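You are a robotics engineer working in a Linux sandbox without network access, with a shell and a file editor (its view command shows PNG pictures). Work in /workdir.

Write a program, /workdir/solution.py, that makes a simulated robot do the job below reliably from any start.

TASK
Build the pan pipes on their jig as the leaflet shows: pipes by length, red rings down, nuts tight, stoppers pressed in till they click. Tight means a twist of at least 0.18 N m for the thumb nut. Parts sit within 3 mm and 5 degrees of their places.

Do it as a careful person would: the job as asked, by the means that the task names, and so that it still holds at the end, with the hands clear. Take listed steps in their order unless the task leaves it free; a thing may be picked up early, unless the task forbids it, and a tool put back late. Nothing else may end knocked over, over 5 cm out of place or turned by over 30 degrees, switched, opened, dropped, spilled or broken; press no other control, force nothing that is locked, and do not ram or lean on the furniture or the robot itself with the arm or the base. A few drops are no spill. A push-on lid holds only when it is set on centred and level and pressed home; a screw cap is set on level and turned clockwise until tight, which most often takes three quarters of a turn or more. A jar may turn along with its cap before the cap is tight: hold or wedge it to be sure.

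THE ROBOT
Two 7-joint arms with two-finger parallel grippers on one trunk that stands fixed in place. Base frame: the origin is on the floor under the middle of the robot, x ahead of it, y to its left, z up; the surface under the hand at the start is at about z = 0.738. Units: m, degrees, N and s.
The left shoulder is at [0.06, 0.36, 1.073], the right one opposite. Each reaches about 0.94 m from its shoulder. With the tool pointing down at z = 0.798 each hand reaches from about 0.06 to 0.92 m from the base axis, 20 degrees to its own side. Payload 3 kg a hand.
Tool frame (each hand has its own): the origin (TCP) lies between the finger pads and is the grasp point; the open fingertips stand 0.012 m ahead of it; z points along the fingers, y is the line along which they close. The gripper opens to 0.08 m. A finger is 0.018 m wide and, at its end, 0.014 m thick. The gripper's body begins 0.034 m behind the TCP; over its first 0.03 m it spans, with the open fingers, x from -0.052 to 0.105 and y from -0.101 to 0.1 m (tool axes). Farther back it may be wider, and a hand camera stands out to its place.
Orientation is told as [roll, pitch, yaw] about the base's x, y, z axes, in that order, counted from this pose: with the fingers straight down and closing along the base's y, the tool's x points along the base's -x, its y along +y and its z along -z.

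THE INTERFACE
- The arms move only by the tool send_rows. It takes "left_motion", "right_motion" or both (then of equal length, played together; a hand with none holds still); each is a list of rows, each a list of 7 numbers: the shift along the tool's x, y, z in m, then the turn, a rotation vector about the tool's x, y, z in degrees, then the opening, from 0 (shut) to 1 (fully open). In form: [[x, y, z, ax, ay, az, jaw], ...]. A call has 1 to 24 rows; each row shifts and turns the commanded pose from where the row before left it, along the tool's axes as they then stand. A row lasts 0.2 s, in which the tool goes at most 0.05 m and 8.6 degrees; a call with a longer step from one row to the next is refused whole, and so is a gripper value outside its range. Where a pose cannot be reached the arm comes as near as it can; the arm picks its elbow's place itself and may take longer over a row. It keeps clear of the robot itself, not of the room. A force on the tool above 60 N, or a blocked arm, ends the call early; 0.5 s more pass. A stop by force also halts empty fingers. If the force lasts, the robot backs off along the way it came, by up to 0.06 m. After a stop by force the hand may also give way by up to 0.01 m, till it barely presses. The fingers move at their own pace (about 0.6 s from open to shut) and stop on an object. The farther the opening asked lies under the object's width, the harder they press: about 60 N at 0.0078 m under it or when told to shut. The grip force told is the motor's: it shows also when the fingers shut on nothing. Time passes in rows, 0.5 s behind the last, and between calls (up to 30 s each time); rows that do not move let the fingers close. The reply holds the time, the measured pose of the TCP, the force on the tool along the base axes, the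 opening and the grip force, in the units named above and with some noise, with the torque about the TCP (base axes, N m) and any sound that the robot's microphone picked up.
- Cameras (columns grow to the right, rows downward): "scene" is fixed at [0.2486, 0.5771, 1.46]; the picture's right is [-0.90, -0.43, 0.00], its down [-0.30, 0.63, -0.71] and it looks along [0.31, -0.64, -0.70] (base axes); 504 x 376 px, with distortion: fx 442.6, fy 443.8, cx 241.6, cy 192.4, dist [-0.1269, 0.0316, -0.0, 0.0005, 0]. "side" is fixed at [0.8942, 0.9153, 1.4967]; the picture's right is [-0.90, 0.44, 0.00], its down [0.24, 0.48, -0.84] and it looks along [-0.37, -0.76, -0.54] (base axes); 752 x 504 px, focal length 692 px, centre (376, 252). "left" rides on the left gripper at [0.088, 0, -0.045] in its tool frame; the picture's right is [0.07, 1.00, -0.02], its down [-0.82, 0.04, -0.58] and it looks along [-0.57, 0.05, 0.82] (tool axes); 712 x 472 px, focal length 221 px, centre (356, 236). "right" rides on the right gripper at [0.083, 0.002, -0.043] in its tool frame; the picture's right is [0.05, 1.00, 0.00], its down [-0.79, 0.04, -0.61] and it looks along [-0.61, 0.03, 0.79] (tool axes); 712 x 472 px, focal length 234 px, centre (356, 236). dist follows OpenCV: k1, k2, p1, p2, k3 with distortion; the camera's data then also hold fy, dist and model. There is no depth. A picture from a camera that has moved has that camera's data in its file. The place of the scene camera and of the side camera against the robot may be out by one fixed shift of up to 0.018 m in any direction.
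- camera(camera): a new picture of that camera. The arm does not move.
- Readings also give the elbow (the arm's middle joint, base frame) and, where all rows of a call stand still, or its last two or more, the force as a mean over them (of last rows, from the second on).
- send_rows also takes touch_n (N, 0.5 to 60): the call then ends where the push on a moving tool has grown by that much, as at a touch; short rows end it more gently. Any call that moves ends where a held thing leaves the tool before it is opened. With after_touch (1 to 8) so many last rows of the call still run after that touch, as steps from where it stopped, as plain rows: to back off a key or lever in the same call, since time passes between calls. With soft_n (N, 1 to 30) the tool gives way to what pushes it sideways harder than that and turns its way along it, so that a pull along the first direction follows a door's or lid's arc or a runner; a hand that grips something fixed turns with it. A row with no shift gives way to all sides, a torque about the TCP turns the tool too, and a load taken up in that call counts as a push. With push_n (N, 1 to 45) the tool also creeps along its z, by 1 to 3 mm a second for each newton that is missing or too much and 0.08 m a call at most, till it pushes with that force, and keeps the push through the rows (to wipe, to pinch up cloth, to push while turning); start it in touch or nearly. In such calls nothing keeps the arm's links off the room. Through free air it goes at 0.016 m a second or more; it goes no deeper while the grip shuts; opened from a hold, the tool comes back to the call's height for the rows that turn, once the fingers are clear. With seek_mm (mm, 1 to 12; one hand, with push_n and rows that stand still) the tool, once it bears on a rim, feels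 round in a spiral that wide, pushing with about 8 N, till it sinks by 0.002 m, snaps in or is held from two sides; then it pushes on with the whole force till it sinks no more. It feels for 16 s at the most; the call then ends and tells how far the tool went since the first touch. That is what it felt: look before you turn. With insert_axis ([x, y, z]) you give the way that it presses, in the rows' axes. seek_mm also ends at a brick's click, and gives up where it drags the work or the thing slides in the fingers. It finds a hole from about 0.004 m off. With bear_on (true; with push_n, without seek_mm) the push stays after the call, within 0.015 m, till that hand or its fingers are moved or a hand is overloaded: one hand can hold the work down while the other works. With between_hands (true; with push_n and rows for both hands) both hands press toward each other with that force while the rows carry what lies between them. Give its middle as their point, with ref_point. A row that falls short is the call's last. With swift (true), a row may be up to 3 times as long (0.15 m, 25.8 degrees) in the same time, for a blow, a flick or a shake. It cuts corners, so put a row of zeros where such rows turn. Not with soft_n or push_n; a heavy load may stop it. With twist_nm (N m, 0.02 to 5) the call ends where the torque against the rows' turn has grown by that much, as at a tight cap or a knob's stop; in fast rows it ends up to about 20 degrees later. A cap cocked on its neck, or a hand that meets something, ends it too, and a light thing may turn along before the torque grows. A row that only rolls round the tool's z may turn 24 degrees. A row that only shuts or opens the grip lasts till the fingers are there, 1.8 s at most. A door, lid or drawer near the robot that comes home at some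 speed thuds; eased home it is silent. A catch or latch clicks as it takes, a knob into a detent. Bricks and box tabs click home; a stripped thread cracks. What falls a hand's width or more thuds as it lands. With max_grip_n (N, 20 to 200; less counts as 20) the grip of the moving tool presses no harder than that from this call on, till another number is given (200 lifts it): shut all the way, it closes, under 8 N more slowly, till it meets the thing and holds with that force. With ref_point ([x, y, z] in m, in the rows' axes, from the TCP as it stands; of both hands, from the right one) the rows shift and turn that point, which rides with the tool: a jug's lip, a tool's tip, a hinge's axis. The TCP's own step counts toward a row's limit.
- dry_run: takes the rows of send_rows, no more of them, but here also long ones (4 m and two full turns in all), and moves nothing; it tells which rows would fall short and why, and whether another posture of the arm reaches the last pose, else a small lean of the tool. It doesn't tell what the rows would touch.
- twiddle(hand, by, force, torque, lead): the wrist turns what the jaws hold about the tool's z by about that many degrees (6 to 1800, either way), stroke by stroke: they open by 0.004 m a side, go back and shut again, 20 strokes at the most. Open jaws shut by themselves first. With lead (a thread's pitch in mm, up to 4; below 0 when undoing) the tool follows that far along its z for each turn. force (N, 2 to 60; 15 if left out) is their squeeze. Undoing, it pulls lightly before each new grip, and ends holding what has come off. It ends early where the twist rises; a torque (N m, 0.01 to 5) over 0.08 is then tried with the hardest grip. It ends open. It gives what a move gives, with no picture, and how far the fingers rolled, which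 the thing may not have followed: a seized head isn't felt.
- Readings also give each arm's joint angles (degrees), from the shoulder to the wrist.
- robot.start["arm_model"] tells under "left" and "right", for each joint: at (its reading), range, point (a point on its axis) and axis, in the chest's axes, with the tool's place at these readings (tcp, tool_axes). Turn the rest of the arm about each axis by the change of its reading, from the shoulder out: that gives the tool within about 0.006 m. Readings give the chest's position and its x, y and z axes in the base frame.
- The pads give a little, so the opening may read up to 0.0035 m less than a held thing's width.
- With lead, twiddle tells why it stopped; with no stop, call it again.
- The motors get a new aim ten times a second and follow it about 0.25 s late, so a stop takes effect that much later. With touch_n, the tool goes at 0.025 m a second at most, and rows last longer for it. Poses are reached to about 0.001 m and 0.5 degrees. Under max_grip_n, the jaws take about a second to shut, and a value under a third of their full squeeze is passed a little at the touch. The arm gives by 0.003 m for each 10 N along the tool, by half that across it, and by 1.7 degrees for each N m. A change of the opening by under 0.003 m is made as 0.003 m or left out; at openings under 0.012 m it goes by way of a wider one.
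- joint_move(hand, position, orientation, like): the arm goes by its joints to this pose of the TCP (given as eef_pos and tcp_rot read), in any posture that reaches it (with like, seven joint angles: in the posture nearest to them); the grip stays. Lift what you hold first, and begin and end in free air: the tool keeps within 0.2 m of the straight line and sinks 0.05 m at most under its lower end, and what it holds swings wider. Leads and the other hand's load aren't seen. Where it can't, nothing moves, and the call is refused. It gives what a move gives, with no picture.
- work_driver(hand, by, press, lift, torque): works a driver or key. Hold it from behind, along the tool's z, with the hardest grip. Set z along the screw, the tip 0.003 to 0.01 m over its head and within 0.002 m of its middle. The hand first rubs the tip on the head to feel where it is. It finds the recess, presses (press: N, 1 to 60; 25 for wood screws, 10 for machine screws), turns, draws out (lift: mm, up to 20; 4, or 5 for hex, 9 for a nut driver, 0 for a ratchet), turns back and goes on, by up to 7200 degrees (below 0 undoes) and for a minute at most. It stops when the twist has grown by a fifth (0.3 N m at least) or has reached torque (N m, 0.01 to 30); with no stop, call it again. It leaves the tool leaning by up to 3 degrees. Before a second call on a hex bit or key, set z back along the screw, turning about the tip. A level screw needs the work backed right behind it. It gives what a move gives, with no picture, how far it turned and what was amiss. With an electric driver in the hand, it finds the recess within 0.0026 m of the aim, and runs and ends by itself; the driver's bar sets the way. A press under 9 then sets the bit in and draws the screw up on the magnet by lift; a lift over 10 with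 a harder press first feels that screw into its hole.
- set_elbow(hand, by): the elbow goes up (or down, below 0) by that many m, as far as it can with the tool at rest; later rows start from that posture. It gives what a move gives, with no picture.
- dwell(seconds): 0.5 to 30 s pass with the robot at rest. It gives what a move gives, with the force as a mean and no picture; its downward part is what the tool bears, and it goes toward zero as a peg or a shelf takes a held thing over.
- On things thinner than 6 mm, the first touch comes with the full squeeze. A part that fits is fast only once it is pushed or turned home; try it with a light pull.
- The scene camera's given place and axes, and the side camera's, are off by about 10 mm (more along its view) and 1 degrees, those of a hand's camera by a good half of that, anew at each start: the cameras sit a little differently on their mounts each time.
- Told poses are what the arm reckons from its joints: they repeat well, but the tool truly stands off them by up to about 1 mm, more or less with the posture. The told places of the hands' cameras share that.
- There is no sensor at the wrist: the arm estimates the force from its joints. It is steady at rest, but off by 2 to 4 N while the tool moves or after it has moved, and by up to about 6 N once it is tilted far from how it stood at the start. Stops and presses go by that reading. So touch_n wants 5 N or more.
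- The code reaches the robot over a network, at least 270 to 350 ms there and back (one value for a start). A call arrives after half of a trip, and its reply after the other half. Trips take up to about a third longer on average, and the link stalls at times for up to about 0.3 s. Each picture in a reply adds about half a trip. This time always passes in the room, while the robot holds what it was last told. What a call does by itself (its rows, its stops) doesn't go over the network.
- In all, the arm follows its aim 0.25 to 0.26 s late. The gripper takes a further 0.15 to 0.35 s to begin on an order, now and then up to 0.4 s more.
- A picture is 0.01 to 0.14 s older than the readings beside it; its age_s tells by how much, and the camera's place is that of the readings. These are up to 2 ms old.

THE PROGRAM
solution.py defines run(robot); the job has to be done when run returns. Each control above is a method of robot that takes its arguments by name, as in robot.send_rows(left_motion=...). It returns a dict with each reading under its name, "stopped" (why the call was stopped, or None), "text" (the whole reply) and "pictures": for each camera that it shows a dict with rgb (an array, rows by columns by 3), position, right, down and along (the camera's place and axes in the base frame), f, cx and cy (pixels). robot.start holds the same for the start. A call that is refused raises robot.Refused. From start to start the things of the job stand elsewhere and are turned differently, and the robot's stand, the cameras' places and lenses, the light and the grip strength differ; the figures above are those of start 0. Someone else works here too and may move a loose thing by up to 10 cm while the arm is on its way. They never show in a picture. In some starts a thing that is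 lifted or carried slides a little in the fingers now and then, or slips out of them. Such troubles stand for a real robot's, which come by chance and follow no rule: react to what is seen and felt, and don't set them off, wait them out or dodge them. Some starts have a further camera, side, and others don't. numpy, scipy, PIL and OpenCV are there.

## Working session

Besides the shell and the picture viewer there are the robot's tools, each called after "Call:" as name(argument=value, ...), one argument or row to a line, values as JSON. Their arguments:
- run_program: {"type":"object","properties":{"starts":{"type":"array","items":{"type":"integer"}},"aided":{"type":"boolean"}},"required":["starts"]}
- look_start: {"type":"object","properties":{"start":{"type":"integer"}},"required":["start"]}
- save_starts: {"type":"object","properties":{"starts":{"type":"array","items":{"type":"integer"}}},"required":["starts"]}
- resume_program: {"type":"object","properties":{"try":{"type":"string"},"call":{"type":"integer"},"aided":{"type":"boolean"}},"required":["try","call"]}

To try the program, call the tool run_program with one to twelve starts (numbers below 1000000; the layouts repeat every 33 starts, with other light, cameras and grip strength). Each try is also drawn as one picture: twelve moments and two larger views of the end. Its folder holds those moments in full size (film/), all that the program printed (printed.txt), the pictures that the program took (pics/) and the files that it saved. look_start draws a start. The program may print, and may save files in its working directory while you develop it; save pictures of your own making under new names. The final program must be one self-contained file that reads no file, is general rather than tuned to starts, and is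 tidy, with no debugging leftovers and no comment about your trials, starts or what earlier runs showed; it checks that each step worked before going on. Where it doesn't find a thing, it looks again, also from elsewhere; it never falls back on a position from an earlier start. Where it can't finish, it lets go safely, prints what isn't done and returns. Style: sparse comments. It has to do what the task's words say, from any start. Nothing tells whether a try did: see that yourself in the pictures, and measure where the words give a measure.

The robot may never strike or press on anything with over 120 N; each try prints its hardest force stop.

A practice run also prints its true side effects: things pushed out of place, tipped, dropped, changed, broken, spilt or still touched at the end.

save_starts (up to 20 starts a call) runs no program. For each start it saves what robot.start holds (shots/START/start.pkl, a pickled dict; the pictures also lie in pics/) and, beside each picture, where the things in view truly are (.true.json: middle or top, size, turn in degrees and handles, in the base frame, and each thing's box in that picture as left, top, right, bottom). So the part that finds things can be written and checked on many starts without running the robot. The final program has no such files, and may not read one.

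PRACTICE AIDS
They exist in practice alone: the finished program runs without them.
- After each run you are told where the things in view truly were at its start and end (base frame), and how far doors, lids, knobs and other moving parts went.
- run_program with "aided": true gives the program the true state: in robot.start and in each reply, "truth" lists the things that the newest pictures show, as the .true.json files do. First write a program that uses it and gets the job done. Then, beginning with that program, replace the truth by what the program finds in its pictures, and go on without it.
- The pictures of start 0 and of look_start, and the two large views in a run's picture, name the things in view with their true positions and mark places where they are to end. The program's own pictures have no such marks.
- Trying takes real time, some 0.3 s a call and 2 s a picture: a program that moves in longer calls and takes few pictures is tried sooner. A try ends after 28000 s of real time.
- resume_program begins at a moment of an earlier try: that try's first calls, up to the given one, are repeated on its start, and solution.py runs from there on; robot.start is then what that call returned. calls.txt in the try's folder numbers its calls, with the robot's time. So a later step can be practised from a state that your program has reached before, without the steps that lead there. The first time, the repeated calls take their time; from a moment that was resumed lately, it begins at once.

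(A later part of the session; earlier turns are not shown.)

```bash
cd /workdir; cat src/c_bench.py
```

```text
def family(kind):
    return 'pipe' if kind in PIPES else kind.split()[-1]


def stance(thing):
    """1 if it stands, 0 if it lies, -1 if it stands on its head."""
    return round(thing.T[2, 2] * .8)


def doubt_of(thing, shift):
    if family(thing.kind) == 'band':
        return shift, shift, 2, 0, 1, shift / 3
    if not stance(thing):
        return shift, shift, 0, 0, 0, shift * 110 / thing.height
    return shift, shift, 0, 0, 0, 0


class Bench:
    """What is known of the work. The tray's x runs to the robot's left and its y toward the robot."""
    SURE = {'band': .36, 'nut': .52, 'pipe': .38, 'stopper': .33, 'jig': .3}
    CLEAR = 1.35

    def __init__(self, rings):
        self.rings, self.scale, self.mat = rings, rings.scale, rings.T[2, 3]
        self.fixed = [rings, self.make('pegs', rings.T)]
        self.jig = self.make('jig', rings.T @ pose([0, -102.4 * self.scale, 0]))
        self.built, self.loose, self.held = [self.jig], [], []

    def make(self, kind, T):
        return Thing(kind, T, self.scale)

    @property
    def things(self):
        return self.fixed + self.built + self.loose

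    @property
    def missing(self):
        kinds = [thing.kind for thing in self.things + self.held]
        return [kind for kind, count in KIT.items() if kinds.count(kind) < count]

    def ground(self, point):
        x, y, _ = self.rings.local(point)
        if (np.abs(self.jig.local(point)[:2]) < (113, 38)).all():
            return self.mat + JIG_TOP * self.scale
        return self.mat - 10 * (abs(x) > 400 or not -200 < y < 115)

    def spot(self, view, uv, height):
        """Where a thing stands that is seen at uv, that high over its support."""
        point = view.on_level(uv, self.mat + height * self.scale)
        return view.on_level(uv, self.ground(point) + height * self.scale)

    def laid(self, kind, point, at, yaw=0., pitch=0.):
        return self.make(kind, pose(point, yaw, pitch) @ pose(-UP * at * self.scale))

    def discs(self, view, height, *rims):
        return view.discs(self.rings.T @ pose(UP * height * self.scale), (510, 270), *rims)

    def best_views(self, thing, views):
        traces = sorted((Trace([thing], view, self.things) for view in views), key=lambda trace: -trace.weight.sum())
        return [trace.view for trace in traces if trace.share > .4][:3]

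    def evidence(self, thing, views, level=0):
        return sum(Trace([thing], view, self.things).evidence(level) for view in views)

    def variants(self, thing):
        """What looks like the thing in part: a pipe of another length, a band that lies some holes farther on."""
        shifts = HOLES_X[:7] - HOLES_X[3] if family(thing.kind) == 'band' else [0]
        return [self.make(kind, thing.T @ pose([shift * self.scale, 0, 0]))
                for kind in KIT if family(kind) == family(thing.kind) for shift in shifts]

    def best_variant(self, thing, views):
        fit([thing], views, doubt_of(thing, 3), self.things)
        thing = max(self.variants(thing), key=lambda variant: self.evidence(variant, views))
        return -self.evidence(thing, views), views, [thing]

    def guess_bands(self, view, views):
        for T in find_rows(*self.discs(view, 17, (8.95 * self.scale, 0, -1)), HOLES_X * self.scale, 3):
            band = self.make('plain band', T @ pose(-UP * BAND_THICK))
            if self.is_free(band) and (best := self.best_views(band, views)):
                yield self.best_variant(band, best)

    def guess_nuts(self, view, _):
        for point in find_discs(*self.discs(view, NUT_HEIGHT, (12 * self.scale, 1, 1), (2.7, 0, -1)), .35, 14):
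            nut = self.laid('nut', self.spot(view, view.project(point), NUT_HEIGHT), NUT_HEIGHT)
            yield norm(view.eye - point), [view], [nut]

    def guess_stoppers(self, view, _):
        for uv in find_blobs(view, view.levels[0][1][..., GREEN], self.mat, 7, .25, 60):
            yield norm(view.eye - view.on_level(uv, self.mat)), [view], self.stopper_readings(view, uv)

    def stopper_readings(self, view, uv):
        ways = [(8, yaw, 93) for yaw in range(0, 360, 30)] + [(15.7, 0, 0), (6.6, 0, 180)]
        if self.rings.distance(self.spot(view, uv, 25.7)[None] - 20 * UP)[0] < 0:
            ways.append((25.7, 0, 0))
        return [self.laid('stopper', self.spot(view, uv, z), 15.5, yaw, pitch) for z, yaw, pitch in ways]

    def guess_lying_pipes(self, view, views):
        """Red rings from which cane runs on; the pipe may rest on other things."""
        for uv, kind in itertools.product(find_blobs(view, view.redness, self.mat, 3, .03, 25), set(PIPES) & set(self.missing)):
            point, axis = self.spot(view, uv, 10), np.linspace(15, PIPES[kind] - 5, 8)[:, None] * UP
            ways = [self.laid(kind, point, 5.3, yaw, 90) for yaw in range(0, 360, 3)]
            ways = [pipe for pipe in ways if view.shows_wood(pipe.world(axis)) and self.is_free(pipe)]
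            pipe = max(ways, key=lambda pipe: self.evidence(pipe, [view], 1), default=None)
            if pipe and len(best := self.best_views(pipe, views)) > 1:
                fit([pipe], best, (3, 3, 4, 0, 3, 2), self.things, pose(pipe.middle, heading(pipe.T[:3, 2])), 3)
                ring, *cane = sample(view.redness, view.project(pipe.world([5.3 * UP, *axis]) + 7 * UP))
                if ring > 3 * np.median(cane) and all(end[2] > self.ground(end) + 2 for end in pipe.world(axis[[0, -1]])):
                    yield -self.evidence(pipe, best), best, [pipe]

    def guess_standing_pipes(self, view, views):
        """Mouths under which this view and another one show cane."""
        for kind in set(PIPES) & set(self.missing):
            for point in find_discs(*self.discs(view, PIPES[kind], (6.1 * self.scale, 0, -1)), .65, 30):
                axis = point - np.linspace(4, PIPES[kind] * self.scale - 12, 8)[:, None] * UP
                if len(views) > 1 and view.shows_wood(axis) and sum(other.shows_wood(axis) for other in views) > 1:
                    pipe = self.laid(kind, self.spot(view, view.project(point), PIPES[kind]), PIPES[kind])
                    best = self.best_views(pipe, views) if self.is_free(pipe) and self.evidence(pipe, [view]) > 3 else []
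                    if len(best) > 1 and self.evidence(pipe, best) > 8:
                        yield self.best_variant(pipe, best)

    def is_free(self, thing):
        x, y, _ = self.rings.local(thing.middle)
        others = self.built + self.loose + [self.rings] * (thing.kind == 'nut')
        margin = 6.5 if thing.kind in PIPES else 2
        return abs(x) < 500 and -230 < y < 175 and all(
            min(*other.distance(thing.world(thing.solids[:, :3])), *thing.distance(other.middle[None])) > margin
            for other in others if norm(other.middle - thing.middle) < other.radius + thing.radius)

    def best_reading(self, rivals, views):
        rivals = sorted(rivals, key=lambda thing: -self.evidence(thing, views, 1))[:4]
        scores = {thing: fit([thing], views, doubt_of(thing, 2), self.things) for thing in rivals}
        best = max(rivals, key=lambda thing: self.evidence(thing, views))
        return scores[best] / self.SURE[family(best.kind)], best

    def add(self, thing):
        if thing.kind in self.missing and self.is_free(thing):
            self.loose.append(thing)

    def adopt(self, guesses, least):
        """Takes the best reading of each guess: the clear ones in their rank's order first, then the faint ones."""
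        found = []
        for _, views, rivals in sorted(guesses, key=lambda guess: guess[0]):
            rivals = list(filter(self.is_free, rivals)) if {t.kind for t in rivals} & set(self.missing) else []
            if rivals and (views := self.best_views(rivals[0], views)):
                found.append(self.best_reading(rivals, views))
                if found[-1][0] > self.CLEAR:
                    self.add(found[-1][1])
        for clearness, thing in sorted(found, key=lambda pair: -pair[0]):
            if clearness > least:
                self.add(thing)

    def search(self, views, hasty=False):
        """Looks for what is missing in the views; if hasty, only for what the last one shows clearly."""
        for name, guess in (('pipe', self.guess_standing_pipes), ('band', self.guess_bands), ('stopper', self.guess_stoppers),
                            ('nut', self.guess_nuts), ('pipe', self.guess_lying_pipes)):
            if name in map(family, self.missing):
                self.adopt((place for view in views[-hasty:] for place in guess(view, views)), self.CLEAR if hasty else 1)

    def check(self, view):
        """Follows the loose things that the view shows well. Forgets and returns those that are gone."""
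        gone = []
        for thing in list(self.loose):
            sight = view.eye - thing.middle
            if not 100 < norm(sight) < 380 or unit(sight)[2] < .7 or Trace([thing], view, self.things).share < .55:
                continue
            self.loose.remove(thing)
            seen = max((t for t in self.variants(thing) if t.kind == thing.kind), key=lambda t: self.evidence(t, [view], 1))
            clearness, seen = self.best_reading([seen, self.make(thing.kind, thing.T)][:1 + apart(seen.T, thing.T, 1, 1)], [view])
            if thing.kind == 'stopper' and norm(sight) < 220:
                rivals = self.stopper_readings(view, view.project(seen.world([0, 0, 15.5])))
                clearness, seen = self.best_reading([seen] + rivals, [view])
            thing.T = seen.T
            (self.loose if clearness > .85 else gone).append(thing)
        return gone

    def move_work(self, motion):
        for thing in self.built:
            thing.T = motion @ thing.T

    def follow_work(self, views):
        """Fits the upper band on the jig, or else the jig, and moves the rest of the work with it."""
        mark = self.built[:3][-1]
        seen = self.make(mark.kind, mark.T)
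        score = fit([seen], views, (1.5, 1.5, .7 * (mark is not self.jig), 0, 0, .5), set(self.things) - {mark}, rounds=3)
        if score > self.SURE[family(mark.kind)]:
            self.move_work(seen.T @ inv(mark.T))
            return True
        return False

    def follow_top(self, thing, x, views):
        """Measures the top of a post or of a pipe in the jig; the holes of the upper band leave both some play."""
        radius, mouths = (PIPE_RADIUS, thing.holes) if thing.kind in PIPES else (2.8, [])
        top = Thing(thing.kind, thing.T, self.scale, (np.array([rod(x, 0, radius, (thing.height - 25, thing.height))]), mouths))
        spread = 1.2, 1.2, .7 * (thing.kind in PIPES), 0, 0, 0
        if fit([top], views, spread, set(self.things) - {thing}, rounds=3) > self.SURE['jig']:
            thing.T = top.T

    def follow_tip(self, pipe, view, pivot):
        """Tilts a held pipe about the pivot so that its red ring lies where the view shows it, if it does."""
        facing = np.radians(heading(pipe.local(view.eye)))
        ring = around(facing + 1.3 * spaced(15)) * PIPE_RADIUS + 5.3 * UP
        ring = ring[view.shows(pipe.world(ring), self.things)]
        if len(ring) < 10:
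            return False
        shifts = np.array(list(itertools.product(np.arange(-12, 12, .2), np.arange(-6, 6, .2), [0])))
        scores = sample(view.redness, view.project(pipe.world(ring + shifts[:, None]))).mean(1)
        if scores.max() > .04:
            old, new = unit(pipe.world([5.3 * UP, 5.3 * UP + shifts[scores.argmax()]]) - pivot)
            pipe.T = twist([*pivot, *np.degrees(np.cross(old, new))]) @ pose(-pivot) @ pipe.T
        return True

    def is_seated(self, thing, view):
        """False only if the view shows the thing's place, but not the thing."""
        seen, others = self.make(thing.kind, thing.T), set(self.things) - {thing}
        score = fit([seen], [view], (1.2, 1.2, 1.5, 0, 0, 0), others)
        return (score > .75 * self.SURE[family(thing.kind)] and norm(seen.middle - thing.middle) < 6
                or Trace([thing], view, others).share < .25)

    def find_work(self, view):
        """Searches the view for a jig that has been moved."""
        trace, shifts = Trace([self.jig], view, self.things, self.jig.T), range(-120, 121, 8)
        steps = np.array([(x, y, 0, 0, 0, yaw, 0) for x in shifts for y in shifts for yaw in range(-24, 25, 3)])
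        trials = [self.make('jig', self.jig.T @ twist(step)) for step in steps[np.argsort(-trace.match(steps, 2))[:12]]]
        score, best = max(((fit([jig], [view], (5, 5, 0, 0, 0, 2)), jig) for jig in trials), key=lambda pair: pair[0])
        if score > self.SURE['jig']:
            self.move_work(best.T @ inv(self.jig.T))
        return score > self.SURE['jig']
```

```bash
cd /workdir; cat src/d_arm.py src/e_plan.py
```

```text
DOWNWARD = np.diag([-1., 1., -1., 1.])


class Trouble(Exception):
    """A step did not go as planned."""


class NoWay(Trouble):
    """There is no free way to a pose; nothing has moved."""


def tool(at, yaw=0., pitch=0., roll=0.):
    """Tool pose; at yaw 0 the camera is on the robot's side, and a positive pitch raises it."""
    return pose(at, yaw, pitch, roll) @ DOWNWARD


def angles(T):
    return Rotation.from_matrix((T @ DOWNWARD)[:3, :3]).as_euler('ZYX', degrees=True)


def shifted(T, shift):
    return pose(shift) @ T


def at_level(T, z):
    return shifted(T, UP * (z - T[2, 3]))


def between(a, b, step=45., turn=8.2, long_way=False):
    """Evenly spaced tool poses from a (left out) to b."""
    start, change = angles(a), wrap(angles(b) - angles(a))
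    change[0] -= long_way * np.copysign(360, change[0])
    shift = b[:3, 3] - a[:3, 3]
    n = int(max(norm(shift) / step, norm(change) / turn)) + 1
    return [tool(a[:3, 3] + shift * i / n, *(start + change * i / n)) for i in range(1, n + 1)]


def through(*poses):
    return [T for a, b in zip(poses, poses[1:]) for T in between(a, b)]


def parking(rings, arm):
    return tool([335, 450 * arm.sign, rings.T[2, 3] + 360])


def rows_for(poses, opening):
    steps = inv(poses[:-1]) @ poses[1:]
    turns = Rotation.from_matrix(steps[:, :3, :3]).as_rotvec(degrees=True)
    return np.c_[steps[:, :3, 3] / 1000, turns, [min(opening / 80, 1)] * len(steps)].round(7).tolist()


class Arm:
    def __init__(self, robot, side):
        self.robot, self.side, self.sign = robot, side, 1 if side == 'left' else -1
        self.shoulder = np.array([60., 360. * self.sign, 1073.])
        self.camera, self.reply = Camera(), robot.start
        self.aim, self.opening = self.T, self.gap
        self.load, self.grasp, self.snapped = None, None, False

    def read(self, name):
        return np.array(self.reply[f'{self.side}_{name}'], float)

    @property
    def T(self):
        return tool(self.read('eef_pos') * 1000, *self.read('tcp_rot')[::-1])

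    @property
    def gap(self):
        return float(self.read('finger_gap')) * 1000

    def posture(self, poses):
        """For each tool pose, with the elbow up: how far it is inside the arm's limits, the wrist and its hinge."""
        poses = np.reshape(poses, (-1, 4, 4))
        x, z = poses[:, :3, 0], poses[:, :3, 2]
        flange = poses[:, :3, 3] - 207 * z - self.shoulder
        forearm = unit(unit(flange * [1, 1, 0]) - UP)
        for _ in range(7):
            offset = unit(forearm - z * (forearm * z).sum(1, keepdims=True))
            wrist = flange - 88 * offset
            span, out = norm(wrist, axis=1), unit(wrist * [1, 1, 0])
            bend = np.arccos(np.clip((span ** 2 + 392.8 ** 2 - 326.6 ** 2) / (2 * 392.8 * span), -1, 1))
            rise = np.maximum(np.arcsin(wrist[:, 2] / span) - bend - np.radians(12.1), -1.5)[:, None]
            forearm = out * np.cos(rise) + UP * np.sin(rise)
        hinge = unit(np.cross(forearm, z))
        fifth = np.degrees(np.arccos(np.clip((hinge * np.cross(UP, out)).sum(1), -1, 1)))
        sixth = np.degrees(np.arccos(np.clip((forearm * z).sum(1), -1, 1)))
        seventh = heading([-(offset * x).sum(1), (np.cross(offset, x) * z).sum(1)])
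        slack = np.min([(709 - span) / 2, (span - 165) / 5, 105 - fifth, 145 - sixth,
                        154 - np.abs(wrap(seventh + 45 * self.sign))], 0)
        return slack, wrist + self.shoulder, hinge

    def within_reach(self, T):
        """The pose, drawn toward the shoulder as far as the arm's length needs."""
        while norm(self.posture(T)[1] - self.shoulder) > 695:
            T = shifted(T, unit((self.shoulder - T[:3, 3]) * [1, 1, 0]) * 4)
        return T

    def raised(self, T, level):
        """The pose, raised toward that level as far as the arm reaches."""
        poses = [at_level(T, z) for z in np.arange(level, T[2, 3], -10)] + [T]
        return next((high for high, slack in zip(poses, self.posture(poses)[0]) if slack > -1), T)

    def manages(self, poses):
        marks = [self.aim, *poses[::-(len(poses) // 24 + 1)][::-1]]
        return 'fall short' not in self.robot.dry_run(**{f'{self.side}_motion': rows_for(marks, self.opening)})['text']

    @property
    def twisted(self):
        return abs(self.read('joint angles')[2]) > 45

    def fold(self, goal):
        """Goes by the joints to a pose beside the shoulder, ending with the elbow up."""
        self.reply = self.robot.joint_move(hand=self.side, position=(goal[:3, 3] / 1000).tolist(),
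                                           orientation=angles(goal)[::-1].tolist(), like=[-18, -50, 0, 156, 0, 75, -18])
        self.aim = self.T if self.reply['stopped'] else goal

    def send(self, poses, opening=None, rest=0, **options):
        """Runs through the poses, a row each, and tells whether the call was stopped."""
        self.opening = self.opening if opening is None else opening
        poses = [self.aim, *poses]
        poses += poses[-1:] * rest
        rows = rows_for(poses, self.opening)
        self.aim = poses[-1]
        for i in range(0, len(rows), 24):
            self.reply = self.robot.send_rows(**{f'{self.side}_motion': rows[i:i + 24]}, **options)
            self.snapped |= any(sound in str(self.reply.get('heard')) for sound in ('snap', 'click'))
            if self.reply['stopped'] or i + 24 < len(rows) and apart(poses[i + 24], self.T, 15, 8):
                self.aim = self.T
                break
        if self.load:
            self.load.T = self.T @ self.grasp
            if self.gap < 8:
                raise Trouble(f'the {self.load.kind} slipped out of the fingers')
        return bool(self.reply['stopped'])

    def follow(self, poses, opening=None, rest=1, tolerance=25.):
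        if self.send(poses, opening, rest):
            raise Trouble(f'the {self.side} arm was stopped: {self.reply["stopped"]}')
        if apart(self.aim, self.T, 3, 2):
            self.aim = self.T
        if apart(poses[-1], self.T, tolerance, tolerance / 2):
            raise Trouble(f'the {self.side} arm fell short')

    def move(self, goal, step=45., opening=None, rest=1):
        self.follow(between(self.aim, goal, step), opening, rest)

    def settle(self, goal):
        """Comes down on a near goal and aims off by what the joints' friction leaves."""
        above = shifted(goal, 3 * UP)
        self.follow(between(self.aim, above, 10) + between(above, goal, 1.6), tolerance=5)
        self.send([shifted(self.aim @ inv(self.T) @ goal, -1.2 * UP)])

    def rise(self, height):
        self.move(shifted(self.aim, UP * height), 8, rest=0)

    def descend(self, goal, beyond=0., forces=(6, 8)):
        """Goes down to the goal's level, or that far beyond, unless it touches something; tells how far above it ends."""
        for force in forces:
            depth, marks = self.height_over(goal) + beyond, [0.]
            while marks[-1] < depth:
                marks.append(min(marks[-1] + (4 if 5 < marks[-1] < depth - 10 else 1.4), depth))
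            touched = self.send([shifted(self.aim, -UP * mark) for mark in marks[1:]], touch_n=force)
            if not touched or self.height_over(goal) < 2:
                break
        return self.height_over(goal)

    def height_over(self, goal):
        return self.T[2, 3] - goal[2, 3]

    def rub(self, radius):
        """Presses lightly and circles, so that a load that rests on the rim of its seat drops in."""
        low, shares = shifted(self.aim, -3 * UP), np.linspace(0, 1, 45)
        spiral = around(shares * 7 * np.pi) * radius * np.minimum(.3 + shares, 1)[:, None]
        self.send([shifted(low, shift) @ pose(yaw=.5 * np.sin(share * 4 * np.pi)) for shift, share in zip(spiral, shares)]
                  + [low], rest=1)
        self.aim = self.T

    def push(self, floor):
        """Presses ever harder until something snaps or the tool sinks under the floor, and tells the level that it reached."""
        start = self.T
        for force in (15, 25, 35, 45):
            self.send([shifted(self.aim, (start - self.T)[:3, 3] * [1, 1, 0])], rest=5, push_n=force)
            if self.snapped or self.T[2, 3] < floor:
                break
        else:
            self.send([shifted(self.aim, -3.5 * UP)], rest=3)
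        level = self.T[2, 3]
        self.send(between(self.aim, shifted(self.aim, 50 * UP), 8), rest=1)
        self.aim = self.T
        return level

    def roll(self, angle, step, **options):
        """Turns the tool clockwise about its own z and tells whether it was stopped."""
        count = int(abs(angle) / step) + 1
        return self.send([self.aim @ pose(yaw=angle * (i + 1) / count) for i in range(count)], **options)

    def wrench(self, angle):
        """Turns what stands between the open fingers with a hard grip, and tells the torque that ends as they open again."""
        opening = self.opening
        self.jaws(0, max_grip_n=55)
        self.roll(angle, 3.1, rest=1)
        held = self.read('ft_torque')[2]
        self.jaws(opening)
        return held - self.read('ft_torque')[2]

    def jaws(self, opening, rest=0, **options):
        self.send([], opening, rest + 1, **options)

    def look(self):
        picture = self.robot.camera(camera=self.side)['pictures'][self.side]
        return View(picture, self.camera, hand_thing(self.T, self.gap))
# hold: the tool's pose on the thing; builds: whether the thing can be built in when it is held so.
Style = namedtuple('Style', 'cost hold width builds')
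Move = namedtuple('Move', 'cost arm thing hold width opening goal rest')
ALL_ROUND = np.array([pose(yaw=yaw) for yaw in range(0, 360, 15)])


@lru_cache
def styles(kind, scale, standing):
    """The ways to take a thing in that stance, best first."""
    name, top, found = family(kind), Thing(kind, np.eye(4)).height * scale, []
    if name == 'band':
        for x, z in itertools.product((0, 23, -23, 46, -46), (8, 10.5, 13.6)):
            found.append(Style(abs(x) / 8 + z / 2 - 4, tool([x, 0, z]), 28.6 * scale, True))
    elif name == 'nut':
        found.append(Style(0, tool([0, 0, 14.3]), 24.6 * scale, True))
    elif name == 'pipe' and standing:
        for (pitch, cost), depth in itertools.product(((0, 0), (-18, 2), (35, 8)), (15, 5)):
            found.append(Style(cost + 5 - depth / 3, tool([0, 0, top - depth], 0, pitch), 16.8 * scale, True))
    elif name == 'pipe':
        for depth in (14, 22):
            found.append(Style(0, tool([-8, 0, top - depth], 0, -45), 16.8 * scale, False))
        for share, yaw in itertools.product((.5, .35, .65), (0, 180)):
            found.append(Style(abs(share - .5) * 20, pose(pitch=-90) @ tool([top * share, 0, 5.6], yaw), 16.8 * scale, False))
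    elif standing > 0:
        for pitch in (0, -15):
            found.append(Style(-pitch / 2, tool([0, 0, 10.2 * scale + 13.4 - pitch / 9], 0, pitch), 16.6 * scale, True))
    elif standing < 0:
        found.append(Style(0, pose(pitch=180) @ tool([0, 0, 16 - STOPPER_HEIGHT * scale], 0, -20), 16.6 * scale, False))
    else:
        for pitch in (-48, -43):
            found.append(Style(0, tool([-8, 0, SHANK * scale + 9], 0, pitch), 16.6 * scale, True))
        for yaw, x, z, pitch in itertools.product(range(0, 360, 15), (0, -3, 3, -6, 6), (5.2, 14.4), (0, -12, -23)):
            level = pose(pitch=-93) @ pose([14 * scale, 0, 0], yaw)
            across = apply(inv(level), surface_points(kind) * scale)[:, 1]
            cost = abs(x) + 3 * (z - 5.2) - pitch / 5 + abs(wrap(2 * yaw)) / 60 + abs(wrap(4 * yaw)) / 25
            hold = level @ tool([x, (across.max() + across.min()) / 2, z - pitch / 9], 0, pitch)
            found.append(Style(cost, hold, np.ptp(across) + 1.2, False))
    return sorted(found, key=lambda style: style.cost)


def cheapest(options):
    return min(filter(None, options), key=lambda option: option[0], default=None)


class Room:
    """The obstacles for one arm, as points."""

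    def __init__(self, bench, arm, parked, ignore=()):
        self.bench, self.arm, self.laden = bench, arm, arm.load and arm.load not in ignore
        clouds = [thing.cloud((1.8 if thing in bench.loose else 1.3) if thing.kind in PIPES and stance(thing) else 1)
                  for thing in bench.things if thing not in [*ignore, arm.load]]
        edge = [(x, y, 0) for x in range(-400, 401, 6) for y in (113, 107, 101, 95, 80, 60)]
        other_arm = parked[:3, 3] + list(itertools.product(range(-245, 116, 45), range(-140, 141, 40), range(-270, 361, 45)))
        self.points = np.vstack(clouds + [bench.rings.world(edge), other_arm])
        heights = range(0, 241, 20)
        self.bounds = bench.rings.world([(x, -255, z) for x in range(-480, 481, 20) for z in heights]
                                        + [(x, y, z) for x in (480, -480) for y in range(-255, 150, 20) for z in heights])

    def gaps(self, poses, opening, points):
        """For each pose in turn, how far the hand, its load and the wrist stay from the points, up to 20."""
        bodies = [hand_thing(np.eye(4), opening)]
        if self.laden:
            bodies.append(Thing(self.arm.load.kind, self.arm.grasp, self.arm.load.scale))
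        for T, _, wrist, hinge in zip(poses, *self.arm.posture(poses)):
            offsets = points[points[:, 2] > wrist[2] - 150] - wrist
            found = [norm(offsets - np.outer(np.clip(offsets @ hinge, -70, 70), hinge), axis=1) - 60, [20]]
            for body in bodies:
                low, high = body.extents(T)
                near = points[((points > low.min(0) - 20) & (points < high.max(0) + 20)).all(1)]
                near = near[((near[:, None] > low - 20) & (near[:, None] < high + 20)).all(2).any(1)]
                found.append(body.distance(apply(inv(T), near)))
            yield np.concatenate(found).min()

    def costs(self, poses, opening):
        """How tight each pose is for the hand and the arm; infinite where it cannot be taken."""
        hand, slack = hand_thing(np.eye(4), opening), self.arm.posture(poses)[0]
        fair = (slack > 0) & [hand.extents(T)[0][:, 2].min() > self.bench.ground(T[:3, 3]) - 1 for T in poses]
        costs = np.full(len(poses), np.inf)
        if fair.any():
            gaps, bounds = (np.array(list(self.gaps(poses[fair], opening, p))) for p in (self.points, self.bounds))
            raised = self.arm.posture(shifted(poses[fair], 90 * UP))[0]
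            reach = norm(poses[fair, :2, 3] - self.arm.shoulder[:2], axis=1)
            costs[fair] = (np.where(gaps > .3, 20 / (1 + np.abs(gaps)), np.inf) + 2 * np.maximum(10 - bounds, 0)
                           + 30 / (2 + slack[fair]) + np.maximum(2 - raised, 0) + np.maximum(300 - reach, 0) / 2)
        return costs

    def route(self, goal, opening, margin, bend, long_way, rises):
        """Up, across and down, by the first of the rises that the obstacles and the arm allow."""
        start, arm = self.arm.aim, self.arm
        side = unit(np.cross(UP, goal[:3, 3] - start[:3, 3] + [1e-3, 0, 0]))
        at_start, at_goal = self.gaps([start, goal], opening, self.points)
        least_slack = min(0, *arm.posture([start, goal])[0]) - 3
        for rise in rises:
            a, b = (arm.raised(T, max(start[2, 3], goal[2, 3]) + rise) for T in (start, goal))
            across = [a] + between(a, b, 14 if bend else 30, 4 if bend else 8.2, long_way)
            across = [shifted(T, side * bend * np.sin(share)) for T, share in zip(across, np.linspace(0, np.pi, len(across)))]
            places = np.array(across)[:, :3, 3]
            needs = np.minimum(margin, at_goal - 1 + .3 * norm(places - b[:3, 3], axis=1))
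            if margin < 8:
                needs = np.minimum(needs, at_start - 1 + .2 * norm(places - a[:3, 3], axis=1))
            if (arm.posture(across)[0].min() > least_slack and norm(np.diff(places, axis=0), axis=1).max() < 49
                    and all(gap > need for gap, need in zip(self.gaps(across, opening, self.points), needs))):
                up = between(start, a, 30) + [a] if apart(start, a, 1, 1) else []
                down = [b] + between(b, goal, 25) if apart(goal, b, 1, 1) else [goal]
                return up + across[1:-1] + between(across[-2], b, 12) + down

    def way_to(self, goal, opening):
        """The widest and straightest route; of the first few, one that the arm manages from its present posture."""
        shapes = itertools.product((15, 8, 4), (0, 70, -70, 140, -140), (False, True), (range(0, 261, 20), range(-180, 0, 30)))
        tried = []
        for route in itertools.islice(filter(None, (self.route(goal, opening, *shape) for shape in shapes)), 7):
            if self.arm.manages(route):
                return route
            tried.append(route)
        if not tried:
            raise NoWay(f'no free way for the {self.arm.side} arm')
        return tried[0]


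class Planner:
    def __init__(self, bench, arms):
        self.bench, self.arms = bench, arms
        self.random, self.whim, self.chosen = np.random.default_rng(0), 0., {}

    def partner(self, arm):
        return next(other for other in self.arms if other is not arm)

    def room(self, arm, *ignore):
        return Room(self.bench, arm, parking(self.bench.rings, self.partner(arm)), ignore)

    def choose(self, room, poses, opening, stride=np.inf):
        """The cheapest of the poses that close level and point down, with its cost; after a failure the choice varies."""
        poses = poses[(np.abs(poses[:, 2, 1]) < .06) & (poses[:, 2, 2] < -.6)]
        if not len(poses):
            return None
        turns = np.abs(wrap(heading(poses[:, :2, 1].T) - heading(room.arm.aim[:3, 1])))
        costs = (room.costs(poses, opening) + turns / 90 + 3 * np.abs(poses[:, 2, 0])
                 + norm(poses[:, :3, 3] - room.arm.aim[:3, 3], axis=1) / stride + self.whim * self.random.random(len(poses)))
        return (costs.min(), poses[costs.argmin()]) if np.isfinite(costs.min()) else None

    def recall(self, room, poses, opening):
        key = room.arm, poses.tobytes(), opening
        if key not in self.chosen:
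            self.chosen[key] = self.choose(room, poses, opening)
        return self.chosen[key]

    def sweep(self, arm, at, *ignore):
        """The yaw from which the hand can turn farthest clockwise about that point, and how far."""
        room, yaws = self.room(arm, *self.bench.built, *ignore), np.arange(0, 360, 10)
        poses = np.array([tool(at, yaw) for yaw in yaws])
        free = (arm.posture(poses)[0] > 0) & (np.array(list(room.gaps(poses, 34, room.points))) > 3)
        runs = [np.argmin([*np.roll(free[::-1], i + 1), False]) * 10 - 10 for i in range(len(yaws))]
        stroke = min(max(runs) // 30 * 30, 210)
        return yaws[np.argmax(runs)] - (max(runs) - stroke) / 2, stroke

    def picks(self, room, poses, width):
        for extra, cost in ((3.5, 8), (6, 3), (12, 0)):
            best = self.recall(room, poses, width + extra)
            if not best:
                return
            yield best[0] + cost, best[1], width + extra

    def carry(self, things, target, building, ignore=()):
        """The best way for one arm to take one of the things to the target pose."""
        best = None
        for thing, arm in itertools.product(things, self.arms):
            room = self.room(arm, thing, *ignore)
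            turns = ALL_ROUND[::12] if family(thing.kind) == 'band' else ALL_ROUND
            for style in styles(thing.kind, thing.scale, stance(thing)):
                if best and best.cost < style.cost + 4:
                    break
                holds = turns @ style.hold
                pick = (style.builds or not building) and cheapest(self.picks(room, thing.T @ holds, style.width))
                if building and family(thing.kind) in ('pipe', 'stopper'):  # from the left, the longer pipes would hide it
                    holds = holds[holds[:, 1, 1] > -.8]
                goal = pick and self.recall(room, target @ holds, style.width + 5)
                if goal and building and thing.kind == 'nut':
                    yaw, stroke = self.sweep(arm, goal[1][:3, 3], *ignore)
                    goal = stroke >= 60 and (900 / stroke, tool(goal[1][:3, 3], yaw))
                if goal:
                    cost = style.cost + pick[0] + goal[0] + self.whim * self.random.random()
                    move = Move(cost, arm, thing, inv(thing.T) @ pick[1], style.width, pick[2], goal[1],
                                None if building else target)
                    best = cheapest([best, move])
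        return best

    def rests(self, thing, flat):
        """Copies of the thing on free spots of the mat, lying or standing."""
        bench = self.bench
        if family(thing.kind) == 'band':
            poses = [pose([x, y, 7.6]) for x in (0, -60, 60, -165, 165) for y in (75, 65, 85)]
        else:
            poses = [pose([x, y, 8.1 * flat], yaw, flat * (93 if thing.kind == 'stopper' else 90))
                     @ pose(-UP * flat * thing.height / 2)
                     for x in (0, -110, 110, -165, 165, -220, 220) for y in (45, 65)
                     for yaw in (range(0, 360, 30) if flat else [0])]
        others = np.vstack([other.cloud() for other in bench.things if other is not thing or thing.radius < 30])
        others = others[others[:, 2] > bench.mat + (9 if family(thing.kind) == 'band' else 0)]
        rests = [bench.make(thing.kind, bench.rings.T @ T) for T in poses]
        return [rest for rest in rests
                if rest.distance(others[norm(others - rest.middle, axis=1) < rest.radius + 20]).min(initial=20) > 16]

    def detour(self, things, seat, ignore):
        """A move that puts one of the things, which all lie alike, down where it can be taken anew and built in."""
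        thing = things[0]
        onward = [move for rest in self.rests(thing, thing.kind == 'stopper' and stance(thing) < 1)
                  if (move := self.carry([rest], seat, True, [thing, *ignore]))]
        onward.sort(key=lambda move: move.cost)
        tipped = pose([-8.5, 0, 6], pitch=22) @ pose(-6 * UP) if stance(thing) < 0 else np.eye(4)
        for later in onward[:12]:
            if move := self.carry(things, later.thing.T @ tipped, False):
                return move._replace(rest=later.thing.T)
        if onward and thing.kind in PIPES and not stance(thing):
            for rest in self.rests(thing, True):
                if self.carry([rest], onward[0].thing.T, False, [thing]) and (move := self.carry(things, rest.T, False)):
                    return move

    def clearing(self, things, seat):
        """A move that takes a loose pipe out of the way to the things or their seat."""
        def nearness(other):
            return norm((np.array([seat[:3, 3]] + [thing.middle for thing in things]) - other.middle)[:, :2], axis=1).min()

        pipes = [t for t in self.bench.loose if t.kind in PIPES and t not in things and nearness(t) < 140]
        for pipe in sorted(pipes, key=lambda t: (not self.carry(things, seat, True, [t]), nearness(t))):
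            for rest in self.rests(pipe, not stance(pipe)):
                if nearness(rest) > 150 and (move := self.carry([pipe], rest.T, False)):
                    return move

    def plan(self, kind, seat, *ignore):
        self.chosen.clear()
        things = [thing for thing in self.bench.loose if thing.kind == kind]
        best = self.carry(things, seat, True, ignore)
        for _, alike in itertools.groupby(sorted(things, key=stance), stance):
            if not best or best.cost > 30:
                best = cheapest([best, self.detour(list(alike), seat, ignore)])
        return best or self.clearing(things, seat)
```

```bash
cd /workdir; cat src/f_job.py
```

```text
# x, z: the place on the jig; lead: how far above it the part meets the work; short: how far above it the part may stop.
Seat = namedtuple('Seat', 'name kind x z lead short')
BAND_TOP = POCKET_FLOOR + COLLAR_TOP + BAND_THICK
BAND_SEATS = [Seat('post band', 'post band', 0, POCKET_FLOOR, POCKET_TOP - POCKET_FLOOR, 3.3),
              Seat('plain band', 'plain band', 0, BAND_TOP - BAND_THICK, POST_TOP - COLLAR_TOP, 3.3)]
NUT_SEATS = [Seat(name, 'nut', x, BAND_TOP, POCKET_FLOOR + POST_TOP - BAND_TOP, 8.5)
             for name, x in (('right nut', -POST_X), ('left nut', POST_X))]
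PIPE_SEATS = [Seat(kind, kind, x, JIG_TOP, BAND_TOP - JIG_TOP, 9) for kind, x in zip(PIPES, HOLES_X)]
STOPPER_SEATS = [Seat(f'stopper of {kind}', 'stopper', x, JIG_TOP + PIPES[kind] - SHANK, SHANK, 7)
                 for kind, x in zip(PIPES, HOLES_X)]
TIGHT = .18
GRIP_FORCE = {'band': 50, 'nut': 28, 'pipe': 28, 'stopper': 38}
# Where a camera looks at first: x toward its own side, y, distance, yaw and pitch.
TOUR = ((20, 0, 260, 0, 30), (20, 0, 240, 0, -5), (20, 0, 240, 50, 5), (20, 0, 210, -50, 30), (0, 0, 220, -100, 0),
        (190, -110, 360, 0, 30), (310, -110, 360, 0, 30), (260, -20, 360, 0, 30))
# Where a laden hand looks at the seat from: toward the seat, sideways and up.
LOOKOUTS = (0, 55, 60), (0, 50, 100), (0, 25, 70), (0, 55, 5), (0, 0, 35)
BAND_LOOKOUTS = (-70, 80, 10), (-20, 80, 10), (0, 0, 50)
# Where a part is tried in turn, along and across the camera's view, when it lands on the rim of its seat.
PECKS = (0, 0), (0, 0), (1, 0), (-1, 0), (0, .8), (0, -.8), (2, 0), (-2, 0), (3.2, 0), (-3.2, 0)


def eye_over(point, distance, yaw=0., pitch=30.):
    """The tool pose whose camera looks at the point."""
    return tool(point, yaw, pitch) @ pose(np.multiply([.59, 0, -.81], distance) - [85, 0, -44])


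def aligned(arm, goal, target):
    """The tool pose near the goal that puts the arm's load on the target."""
    turn = heading((inv(target) @ goal @ arm.grasp)[:3, 0])
    return target @ pose(yaw=round(turn / 180) * 180 if family(arm.load.kind) == 'band' else turn) @ inv(arm.grasp)


class Job:
    def __init__(self, robot):
        self.arms = [Arm(robot, side) for side in ('right', 'left')]
        self.bench = self.planner = self.origin = self.vanished = None
        self.parts = {}

    def find_rings(self, arm):
        for spot in ((600, -120), (560, 60), (500, -260), (680, -200), (450, 0)):
            arm.move(arm.within_reach(tool([*spot, 1110], 0, 30)), rest=2)
            view = arm.look()
            for row in find_rows(*view.discs(pose([580, 0, 755]), (330, 480), (6.2, 0, -1), (12.5, 1, 1)), RINGS_X, 1):
                return Thing('rings', row @ pose(-10 * UP))
        raise Trouble('the work is nowhere to be seen')

    def tour(self, arm, rings):
        """Calibrates the arm's camera on the row of rings and returns the views that show its half of the mat."""
        views, sightings = [], []
        for x, y, distance, yaw, pitch in TOUR:
            goal = eye_over(rings.world([x * arm.sign, y, 0]), distance, yaw * arm.sign, pitch)
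            high = rings.T[2, 3] + (190 if views and x < 100 else 280)
            arm.follow(through(arm.aim, *map(arm.within_reach, (at_level(arm.aim, high), at_level(goal, high), goal))), 80, 3)
            views.append(arm.look())
            if len(views) == 1:
                mat = rings.world(list(itertools.product(range(-200, 201, 10), range(-50, 51, 10), [0])))
                arm.camera.gain = 128 / np.median(sample(views[0].rgb, views[0].project(mat[views[0].shows(mat)])), 0)
                fit([rings], views, (7, 7, 3, 0, 0, 1))
                centre_rings(rings, views)
            if sighting := sight_rings(views[-1], rings, 7):
                sightings.append(sighting)
                error = calibrate(sightings, rings)
        arm.move(shifted(parking(rings, arm), [100, -100 * arm.sign, 0]))
        arm.fold(parking(rings, arm))
        if len(sightings) < 5 or error > 1:
            arm.camera = Camera()
            raise Trouble(f'the {arm.side} camera could not be calibrated')
        return [views[0], views[3], *views[-3:]]

    def locate(self):
        for arm in self.arms:
            arm.move(at_level(arm.aim, 1110))
        self.arms[1].move(tool([420, 420, 1110]))
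        rings = self.find_rings(self.arms[0])
        views = [view for arm in self.arms for view in self.tour(arm, rings)]
        centre_rings(rings, views)
        fit([rings], views, (1, 1, 1, 0, 0, .3, .5))
        self.bench = Bench(rings)
        self.planner = Planner(self.bench, self.arms)
        self.follow_work(views[:2])
        self.bench.search(views)
        self.vanished = rings.middle

    def park(self, arm):
        spot = parking(self.bench.rings, arm)
        if arm.height_over(spot) < -30:
            arm.follow(self.planner.room(arm).way_to(shifted(spot, [135, -280 * arm.sign, 0]), arm.gap))
        if apart(spot, arm.aim, 8, 5):
            arm.fold(spot)

    def travel(self, arm, goal, opening=None, ignore=()):
        self.park(self.planner.partner(arm))
        if arm.twisted and not arm.load and norm((goal - arm.aim)[:2, 3]) > 30:
            self.park(arm)
        arm.follow(self.planner.room(arm, *ignore).way_to(goal, max(arm.gap, opening or 0)), opening, rest=2)

    def look_at(self, point, distance):
        goal = eye_over(point, distance)
        arm = min(self.arms, key=lambda arm: norm(arm.within_reach(goal) - goal) + norm(arm.aim - goal) / 5)
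        self.travel(arm, arm.within_reach(goal), 80)
        return arm.look()

    def overviews(self, near):
        spots = [(x, -90, 0) for x in (-330, -210, -70, 70, 210, 330)] + [(x, 70, 0) for x in (-280, -100, 100, 280)]
        spots = self.bench.rings.world(spots) + self.planner.whim * self.planner.random.normal(size=3) * [2, 2, 0]
        for spot in sorted(spots, key=lambda spot: norm(spot - near)):
            with suppress(NoWay):
                yield self.look_at(spot, 350)

    def survey(self, near):
        """Looks over the mat, beginning near that point, until nothing is missing."""
        views, source = [], self.overviews(near)
        while self.bench.missing and (view := next(source, None)):
            views.append(view)
            self.bench.search(views, hasty=True)
        self.bench.search(views)

    def survey_anew(self):
        views = list(self.overviews(self.bench.rings.world([-400, 0, 0])))
        known, self.bench.loose = self.bench.loose, []
        self.bench.search(views)
        for thing in known:
            self.bench.add(thing)

    def observe(self, arm):
        view = arm.look()
        for thing in self.bench.check(view):
            self.vanished = thing.middle
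        if self.vanished is not None:
            self.bench.search([view], hasty=True)
        return view

    def follow_work(self, views):
        if not (self.bench.follow_work(views) or self.bench.find_work(views[0]) and self.bench.follow_work(views)):
            raise Trouble('the jig is not where it was')

    def follow_load(self, arm):
        """Takes a view and measures in it how the load lies in the fingers: about as it was taken, or slid."""
        view, load, frame = arm.look(), arm.load, pose(arm.T[:3, 3], angles(arm.T)[0])
        if Trace([load], view, self.bench.things).share > .2:
            free = {'stopper': (0, 1, 1, 0, 0, 0), 'pipe': (0, 1, 1, 1, 1, 0)}.get(family(load.kind), 1)
            spreads = np.multiply([(.6, .4, .6, .3, 1, .3), (3, .4, 4, .3, 6, .3)], free)
            trials = [self.bench.make(load.kind, load.T) for _ in spreads]
            scores = [fit([trial], [view], spread, self.bench.things, frame, 3) for trial, spread in zip(trials, spreads)]
            if max(scores) < .7 * Bench.SURE[family(load.kind)]:
                raise Trouble(f'the {load.kind} is not held as planned')
            seen = trials[int(scores[1] > 1.1 * scores[0])]
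            if load.kind not in PIPES or self.bench.follow_tip(seen, view, frame[:3, 3]):
                load.T, arm.grasp = seen.T, inv(arm.T) @ seen.T
        view.carried.append(self.bench.make(load.kind, load.T))
        return view

    def pick(self, move):
        """Takes the thing, unless a closer look calls for a new plan."""
        arm, thing, bench = move.arm, move.thing, self.bench
        planned, clear, views = thing.T @ move.hold, 38 if thing.kind in PIPES else 26, []
        for lift, ignore in ((115, []), (clear, [thing])):
            self.travel(arm, shifted(thing.T @ move.hold, UP * lift), move.opening, ignore)
            views.append(self.observe(arm))
            if self.vanished is not None or apart(planned, thing.T @ move.hold, 4, 12):
                return False
        fit([thing], views, np.maximum(doubt_of(thing, .7), (0, 0, .7, 0, 0, 0)), bench.things)
        grip = thing.T @ move.hold
        arm.settle(shifted(grip, UP * (clear - 4)))
        if arm.descend(grip, 2 * (move.rest is not None and not stance(thing))) > 2.5:
            raise Trouble(f'the fingers were stopped on the way to the {thing.kind}')
        arm.jaws(0, 2, max_grip_n=GRIP_FORCE[family(thing.kind)])
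        if abs(arm.gap - move.width + 1) > (3 if move.rest is None else 9):
            arm.jaws(move.opening)
            raise Trouble(f'the grip missed the {thing.kind}')
        arm.load, arm.grasp = thing, pose((inv(arm.T) @ grip)[:3, 3] * [1, 0, 1]) @ inv(move.hold)
        self.origin = thing.T
        bench.loose.remove(thing)
        bench.held.append(thing)
        arm.rise(clear)
        return True

    def let_go(self, arm, place, among):
        thing, arm.load = arm.load, None
        thing.T = place
        self.bench.held.remove(thing)
        among.append(thing)
        arm.jaws(arm.gap + 6.5, 1)
        arm.rise(32)

    def put_down(self, arm, goal, target, place):
        """Sets the load down in the target pose, from which it settles in the given place."""
        for _ in range(2):
            self.travel(arm, shifted(goal, UP * (32 if arm.load.kind in PIPES else 14)))
            if arm.load.kind == 'stopper':
                break
            self.follow_load(arm)
            goal = aligned(arm, goal, target)
        arm.move(at_level(goal, arm.aim[2, 3]))
        if arm.descend(goal, 3) > 4:
            raise Trouble(f'something is in the way under the {arm.load.kind}')
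        self.let_go(arm, place, self.bench.loose)

    def host(self, seat):
        if seat.kind == 'stopper':
            return [self.parts[PIPE_SEATS[STOPPER_SEATS.index(seat)]]]
        return [self.parts[BAND_SEATS[0]]] if seat.kind == 'nut' else []

    def target(self, seat):
        jig = self.bench.jig
        at = jig.world([seat.x, 0, seat.z])
        for host in self.host(seat):
            at = host.world([seat.x, 0, seat.z - POCKET_FLOOR] if seat.kind == 'nut' else UP * (host.height - SHANK))
        return pose(at, heading(jig.T[:3, 0]))

    def lookout(self, arm, above):
        """A pose beside the given one from which the load does not hide its seat."""
        level, room, found = pose(yaw=angles(above)[0]), self.planner.room(arm), [(np.inf, above)]
        for rank, (back, side, lift) in enumerate(BAND_LOOKOUTS if family(arm.load.kind) == 'band' else LOOKOUTS):
            poses = np.array([shifted(above, apply(level, [back, side * sign, lift])) for sign in (1, -1)])
            if best := self.planner.choose(room, poses, arm.gap):
                found.append((best[0] + 6 * rank, best[1]))
        return cheapest(found)[1]

    def sight(self, arm, goal, seat):
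        """Measures the load and its seat from two places, and returns the tool pose that joins them."""
        views = []
        for first in (True, False):
            above = shifted(goal, UP * (seat.lead + 9))
            self.travel(arm, self.lookout(arm, above) if first else above, ignore=[] if first else self.host(seat))
            views.append(self.follow_load(arm))
            if seat.kind != 'stopper':
                self.follow_work(views)
            for host in [] if first else self.host(seat):
                self.bench.follow_top(host, seat.x * (seat.kind == 'nut'), views)
            goal = aligned(arm, goal, self.target(seat))
        return goal

    def insert(self, arm, goal, seat):
        """Lowers the load and tells whether it has gone into its seat; if not, it is lifted clear again."""
        arm.settle(shifted(goal, UP * (seat.lead + 4)))
        left = arm.descend(goal, 4)
        if seat.kind == 'stopper' and 4 < left < seat.lead:
            left = arm.descend(goal, 6, (14,))
        hole = pose(self.target(seat)[:3, 3] + UP * (seat.lead - BAND_THICK / 2), angles(goal)[0])
        for pitch, roll in (2.2, 0), (-4.4, 0), (2.2, 1.6), (0, -3.2):
            if seat.kind in PIPES and seat.short <= left < seat.lead - 15:  # it stands on the lower band
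                arm.rise(3.5)
                arm.move(hole @ pose(pitch=pitch, roll=roll) @ inv(hole) @ arm.aim, 2)
                left = arm.descend(goal, 4)
        if family(seat.kind) == 'band':
            if left > 2:
                arm.rub(3)
                arm.descend(goal, 4)
            self.follow_load(arm)
            left = max(arm.height_over(goal), arm.load.world([[POST_X, 0, 0], [-POST_X, 0, 0]])[:, 2].max()
                       - self.target(seat)[2, 3] - 1)
        if left >= seat.short:
            arm.rise(goal[2, 3] + seat.lead + 9 - arm.aim[2, 3])
        return left < seat.short

    def build_in(self, move, seat):
        arm, goal = move.arm, move.goal
        for x, y in PECKS:
            goal = self.sight(arm, goal, seat)
            if apart(goal, move.goal, np.inf, 25):
                raise Trouble(f'the {seat.kind} has turned in the fingers')
            if self.insert(arm, shifted(goal, apply(pose(yaw=angles(goal)[0]), [x, y, 0])), seat):
                self.parts[seat] = move.thing
                return self.let_go(arm, self.target(seat), self.bench.built)
        raise Trouble(f'the {seat.kind} does not go in')

    def confirm(self, seat, view):
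        """A part that is not seen on its seat is looked for; if it turns up elsewhere, its step has failed."""
        bench, thing = self.bench, self.parts[seat]
        if not bench.is_seated(thing, view):
            bench.built.remove(self.parts.pop(seat))
            self.survey(thing.middle)
            if any(other.kind == thing.kind and norm(other.middle - thing.middle) > 8 for other in bench.loose):
                raise Trouble(f'the {seat.kind} did not stay in its place')
            bench.loose = [other for other in bench.loose if other.kind != thing.kind]
            bench.built.append(thing)
            self.parts[seat] = thing

    def give_up(self, seat):
        """The fingers have found the seat empty, so its part has to be looked for."""
        self.vanished = self.parts[seat].middle
        self.bench.built.remove(self.parts.pop(seat))
        raise Trouble(f'the {seat.kind} did not stay in its place')

    def mount(self, seat):
        """Brings a part to the seat, if need be by way of a rest on the mat, and returns the arm that did it."""
        for _ in range(10):
            if self.vanished is not None or all(thing.kind != seat.kind for thing in self.bench.loose):
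                self.survey(self.bench.rings.middle if self.vanished is None else self.vanished)
                self.vanished = None
            move = self.planner.plan(seat.kind, self.target(seat), *self.host(seat))
            if not move:
                raise Trouble(f'no {seat.kind} is within reach')
            if not self.pick(move):
                self.planner.whim += 1.5
            elif move.rest is None:
                self.build_in(move, seat)
                return move.arm
            else:
                self.put_down(move.arm, move.goal, move.goal @ inv(move.hold), move.rest)
        raise Trouble(f'the {seat.kind} could not be taken')

    def tighten(self, seat):
        at = self.target(seat)[:3, 3] + 16.5 * UP
        arm, (yaw, stroke) = max(((arm, self.planner.sweep(arm, at)) for arm in self.arms),
                                 key=lambda pair: pair[1][1] - norm(pair[0].aim[:3, 3] - at) / 20)
        if stroke < 60:
            raise Trouble('there is no room to turn the nut')
        opening, torques = 24.6 * self.bench.scale + 7, [0, 0]
        self.travel(arm, tool(at + 35 * UP, yaw), opening)
        self.follow_work([arm.look()])
        at = self.target(seat)[:3, 3] + 16.5 * UP
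        arm.settle(tool(at + 18 * UP, yaw))
        if arm.descend(tool(at, yaw)) > 3:
            raise Trouble('the fingers do not get round the nut')
        for turned in range(0, 4200, stroke):
            arm.move(tool(at, yaw), rest=0)
            arm.jaws(0, max_grip_n=GRIP_FORCE['nut'])
            if arm.gap < 12:
                self.give_up(seat)
            if abs(arm.gap - 23.5 * self.bench.scale) > 3:
                raise Trouble('the grip missed the nut')
            stopped = arm.roll(stroke, 23.5 if turned + stroke < 1500 else 12, twist_nm=.24)
            arm.jaws(opening)
            arm.roll(20 - (yaw - angles(arm.aim)[0] + 20) % 360, 23.5)
            for _ in range(4 * stopped):  # the torque reading is only good at rest
                torques = sorted([*torques, arm.wrench(8)])
                if torques[-1] > 1.5 * TIGHT or torques[-3] > 1.15 * TIGHT:
                    return arm.rise(35)
        raise Trouble('the nut does not get tight')

    def press(self, seat):
        """Presses the stopper home with the shut fingertips, unless it has clicked already."""
        if any(arm.snapped for arm in self.arms):
            return
        poses = shifted(self.target(seat) @ ALL_ROUND @ DOWNWARD, UP * (STOPPER_HEIGHT * self.bench.scale + 12.3))
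        best = cheapest((*choice, arm) for arm in self.arms
                        if (choice := self.planner.choose(self.planner.room(arm, self.parts[seat]), poses, 0, 100)))
        if not best:
            raise Trouble('the stopper is out of reach')
        _, home, arm = best
        self.travel(arm, shifted(home, 16 * UP), 0)
        arm.settle(shifted(home, 12 * UP))
        arm.descend(home, 2)
        left = arm.push(home[2, 3] - 6) - home[2, 3]
        if left < -6:
            self.give_up(seat)
        if left > 3 and not arm.snapped:
            raise Trouble('the stopper does not go home')

    def fit_part(self, seat):
        if seat not in self.parts:
            for arm in self.arms:
                arm.snapped = False
            arm = self.mount(seat)
            if not self.host(seat):
                self.confirm(seat, arm.look())
        if seat.kind == 'nut':
            self.tighten(seat)
        if seat.kind == 'stopper':
            self.press(seat)

    def recover(self):
        """Brings both hands clear and empty; what one still holds goes back where it came from."""
        for arm in self.arms:
            load, arm.load = arm.load, None
            arm.send([], rest=4)
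            arm.aim = arm.T
            if load and arm.gap < 8:
                self.bench.held.remove(load)
                self.vanished = load.middle
            else:
                arm.load = load
            if not arm.load and arm.opening < 2 < arm.gap:
                arm.jaws(arm.gap + 7)
            if arm.aim[2, 3] < 1060:
                arm.rise(60 if arm.load else 30)
            if arm.load:
                self.put_down(arm, self.origin @ inv(arm.grasp), self.origin, self.origin)
        if self.planner:
            self.withdraw()

    def release(self):
        """Sets what a hand still holds down right under it."""
        for arm in self.arms:
            if arm.load:
                arm.descend(at_level(arm.aim, self.bench.mat))
                self.let_go(arm, arm.load.T, self.bench.loose)

    def withdraw(self):
        for arm in sorted(self.arms, key=lambda arm: arm.aim[2, 3]):
            self.park(arm)

    def steps(self):
        yield 'find the work', self.locate
        for seat in BAND_SEATS + NUT_SEATS + PIPE_SEATS + STOPPER_SEATS:
            yield f'fit the {seat.name}', partial(self.fit_part, seat)
        yield 'bring the hands clear', self.withdraw

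    def attempt(self, name, step, errors):
        for failures in range(8):
            try:
                if self.planner:
                    self.planner.whim = 3. * failures
                if failures:
                    self.recover()
                if self.planner and failures in (2, 5):
                    self.survey_anew()
                step()
                return True
            except errors as error:
                print(f'{name}: {error}')
        return False


def run(robot):
    job, errors = Job(robot), (Trouble, robot.Refused)
    steps = list(job.steps())
    while steps and job.attempt(*steps[0], errors):
        steps.pop(0)
    if steps:
        for step in (job.recover, job.release, job.withdraw) if job.planner else ():
            with suppress(*errors):
                step()
        print('Not done:', '; '.join(name for name, _ in steps[:-1] or steps))
    else:
        print('The pan pipes are built.')
```

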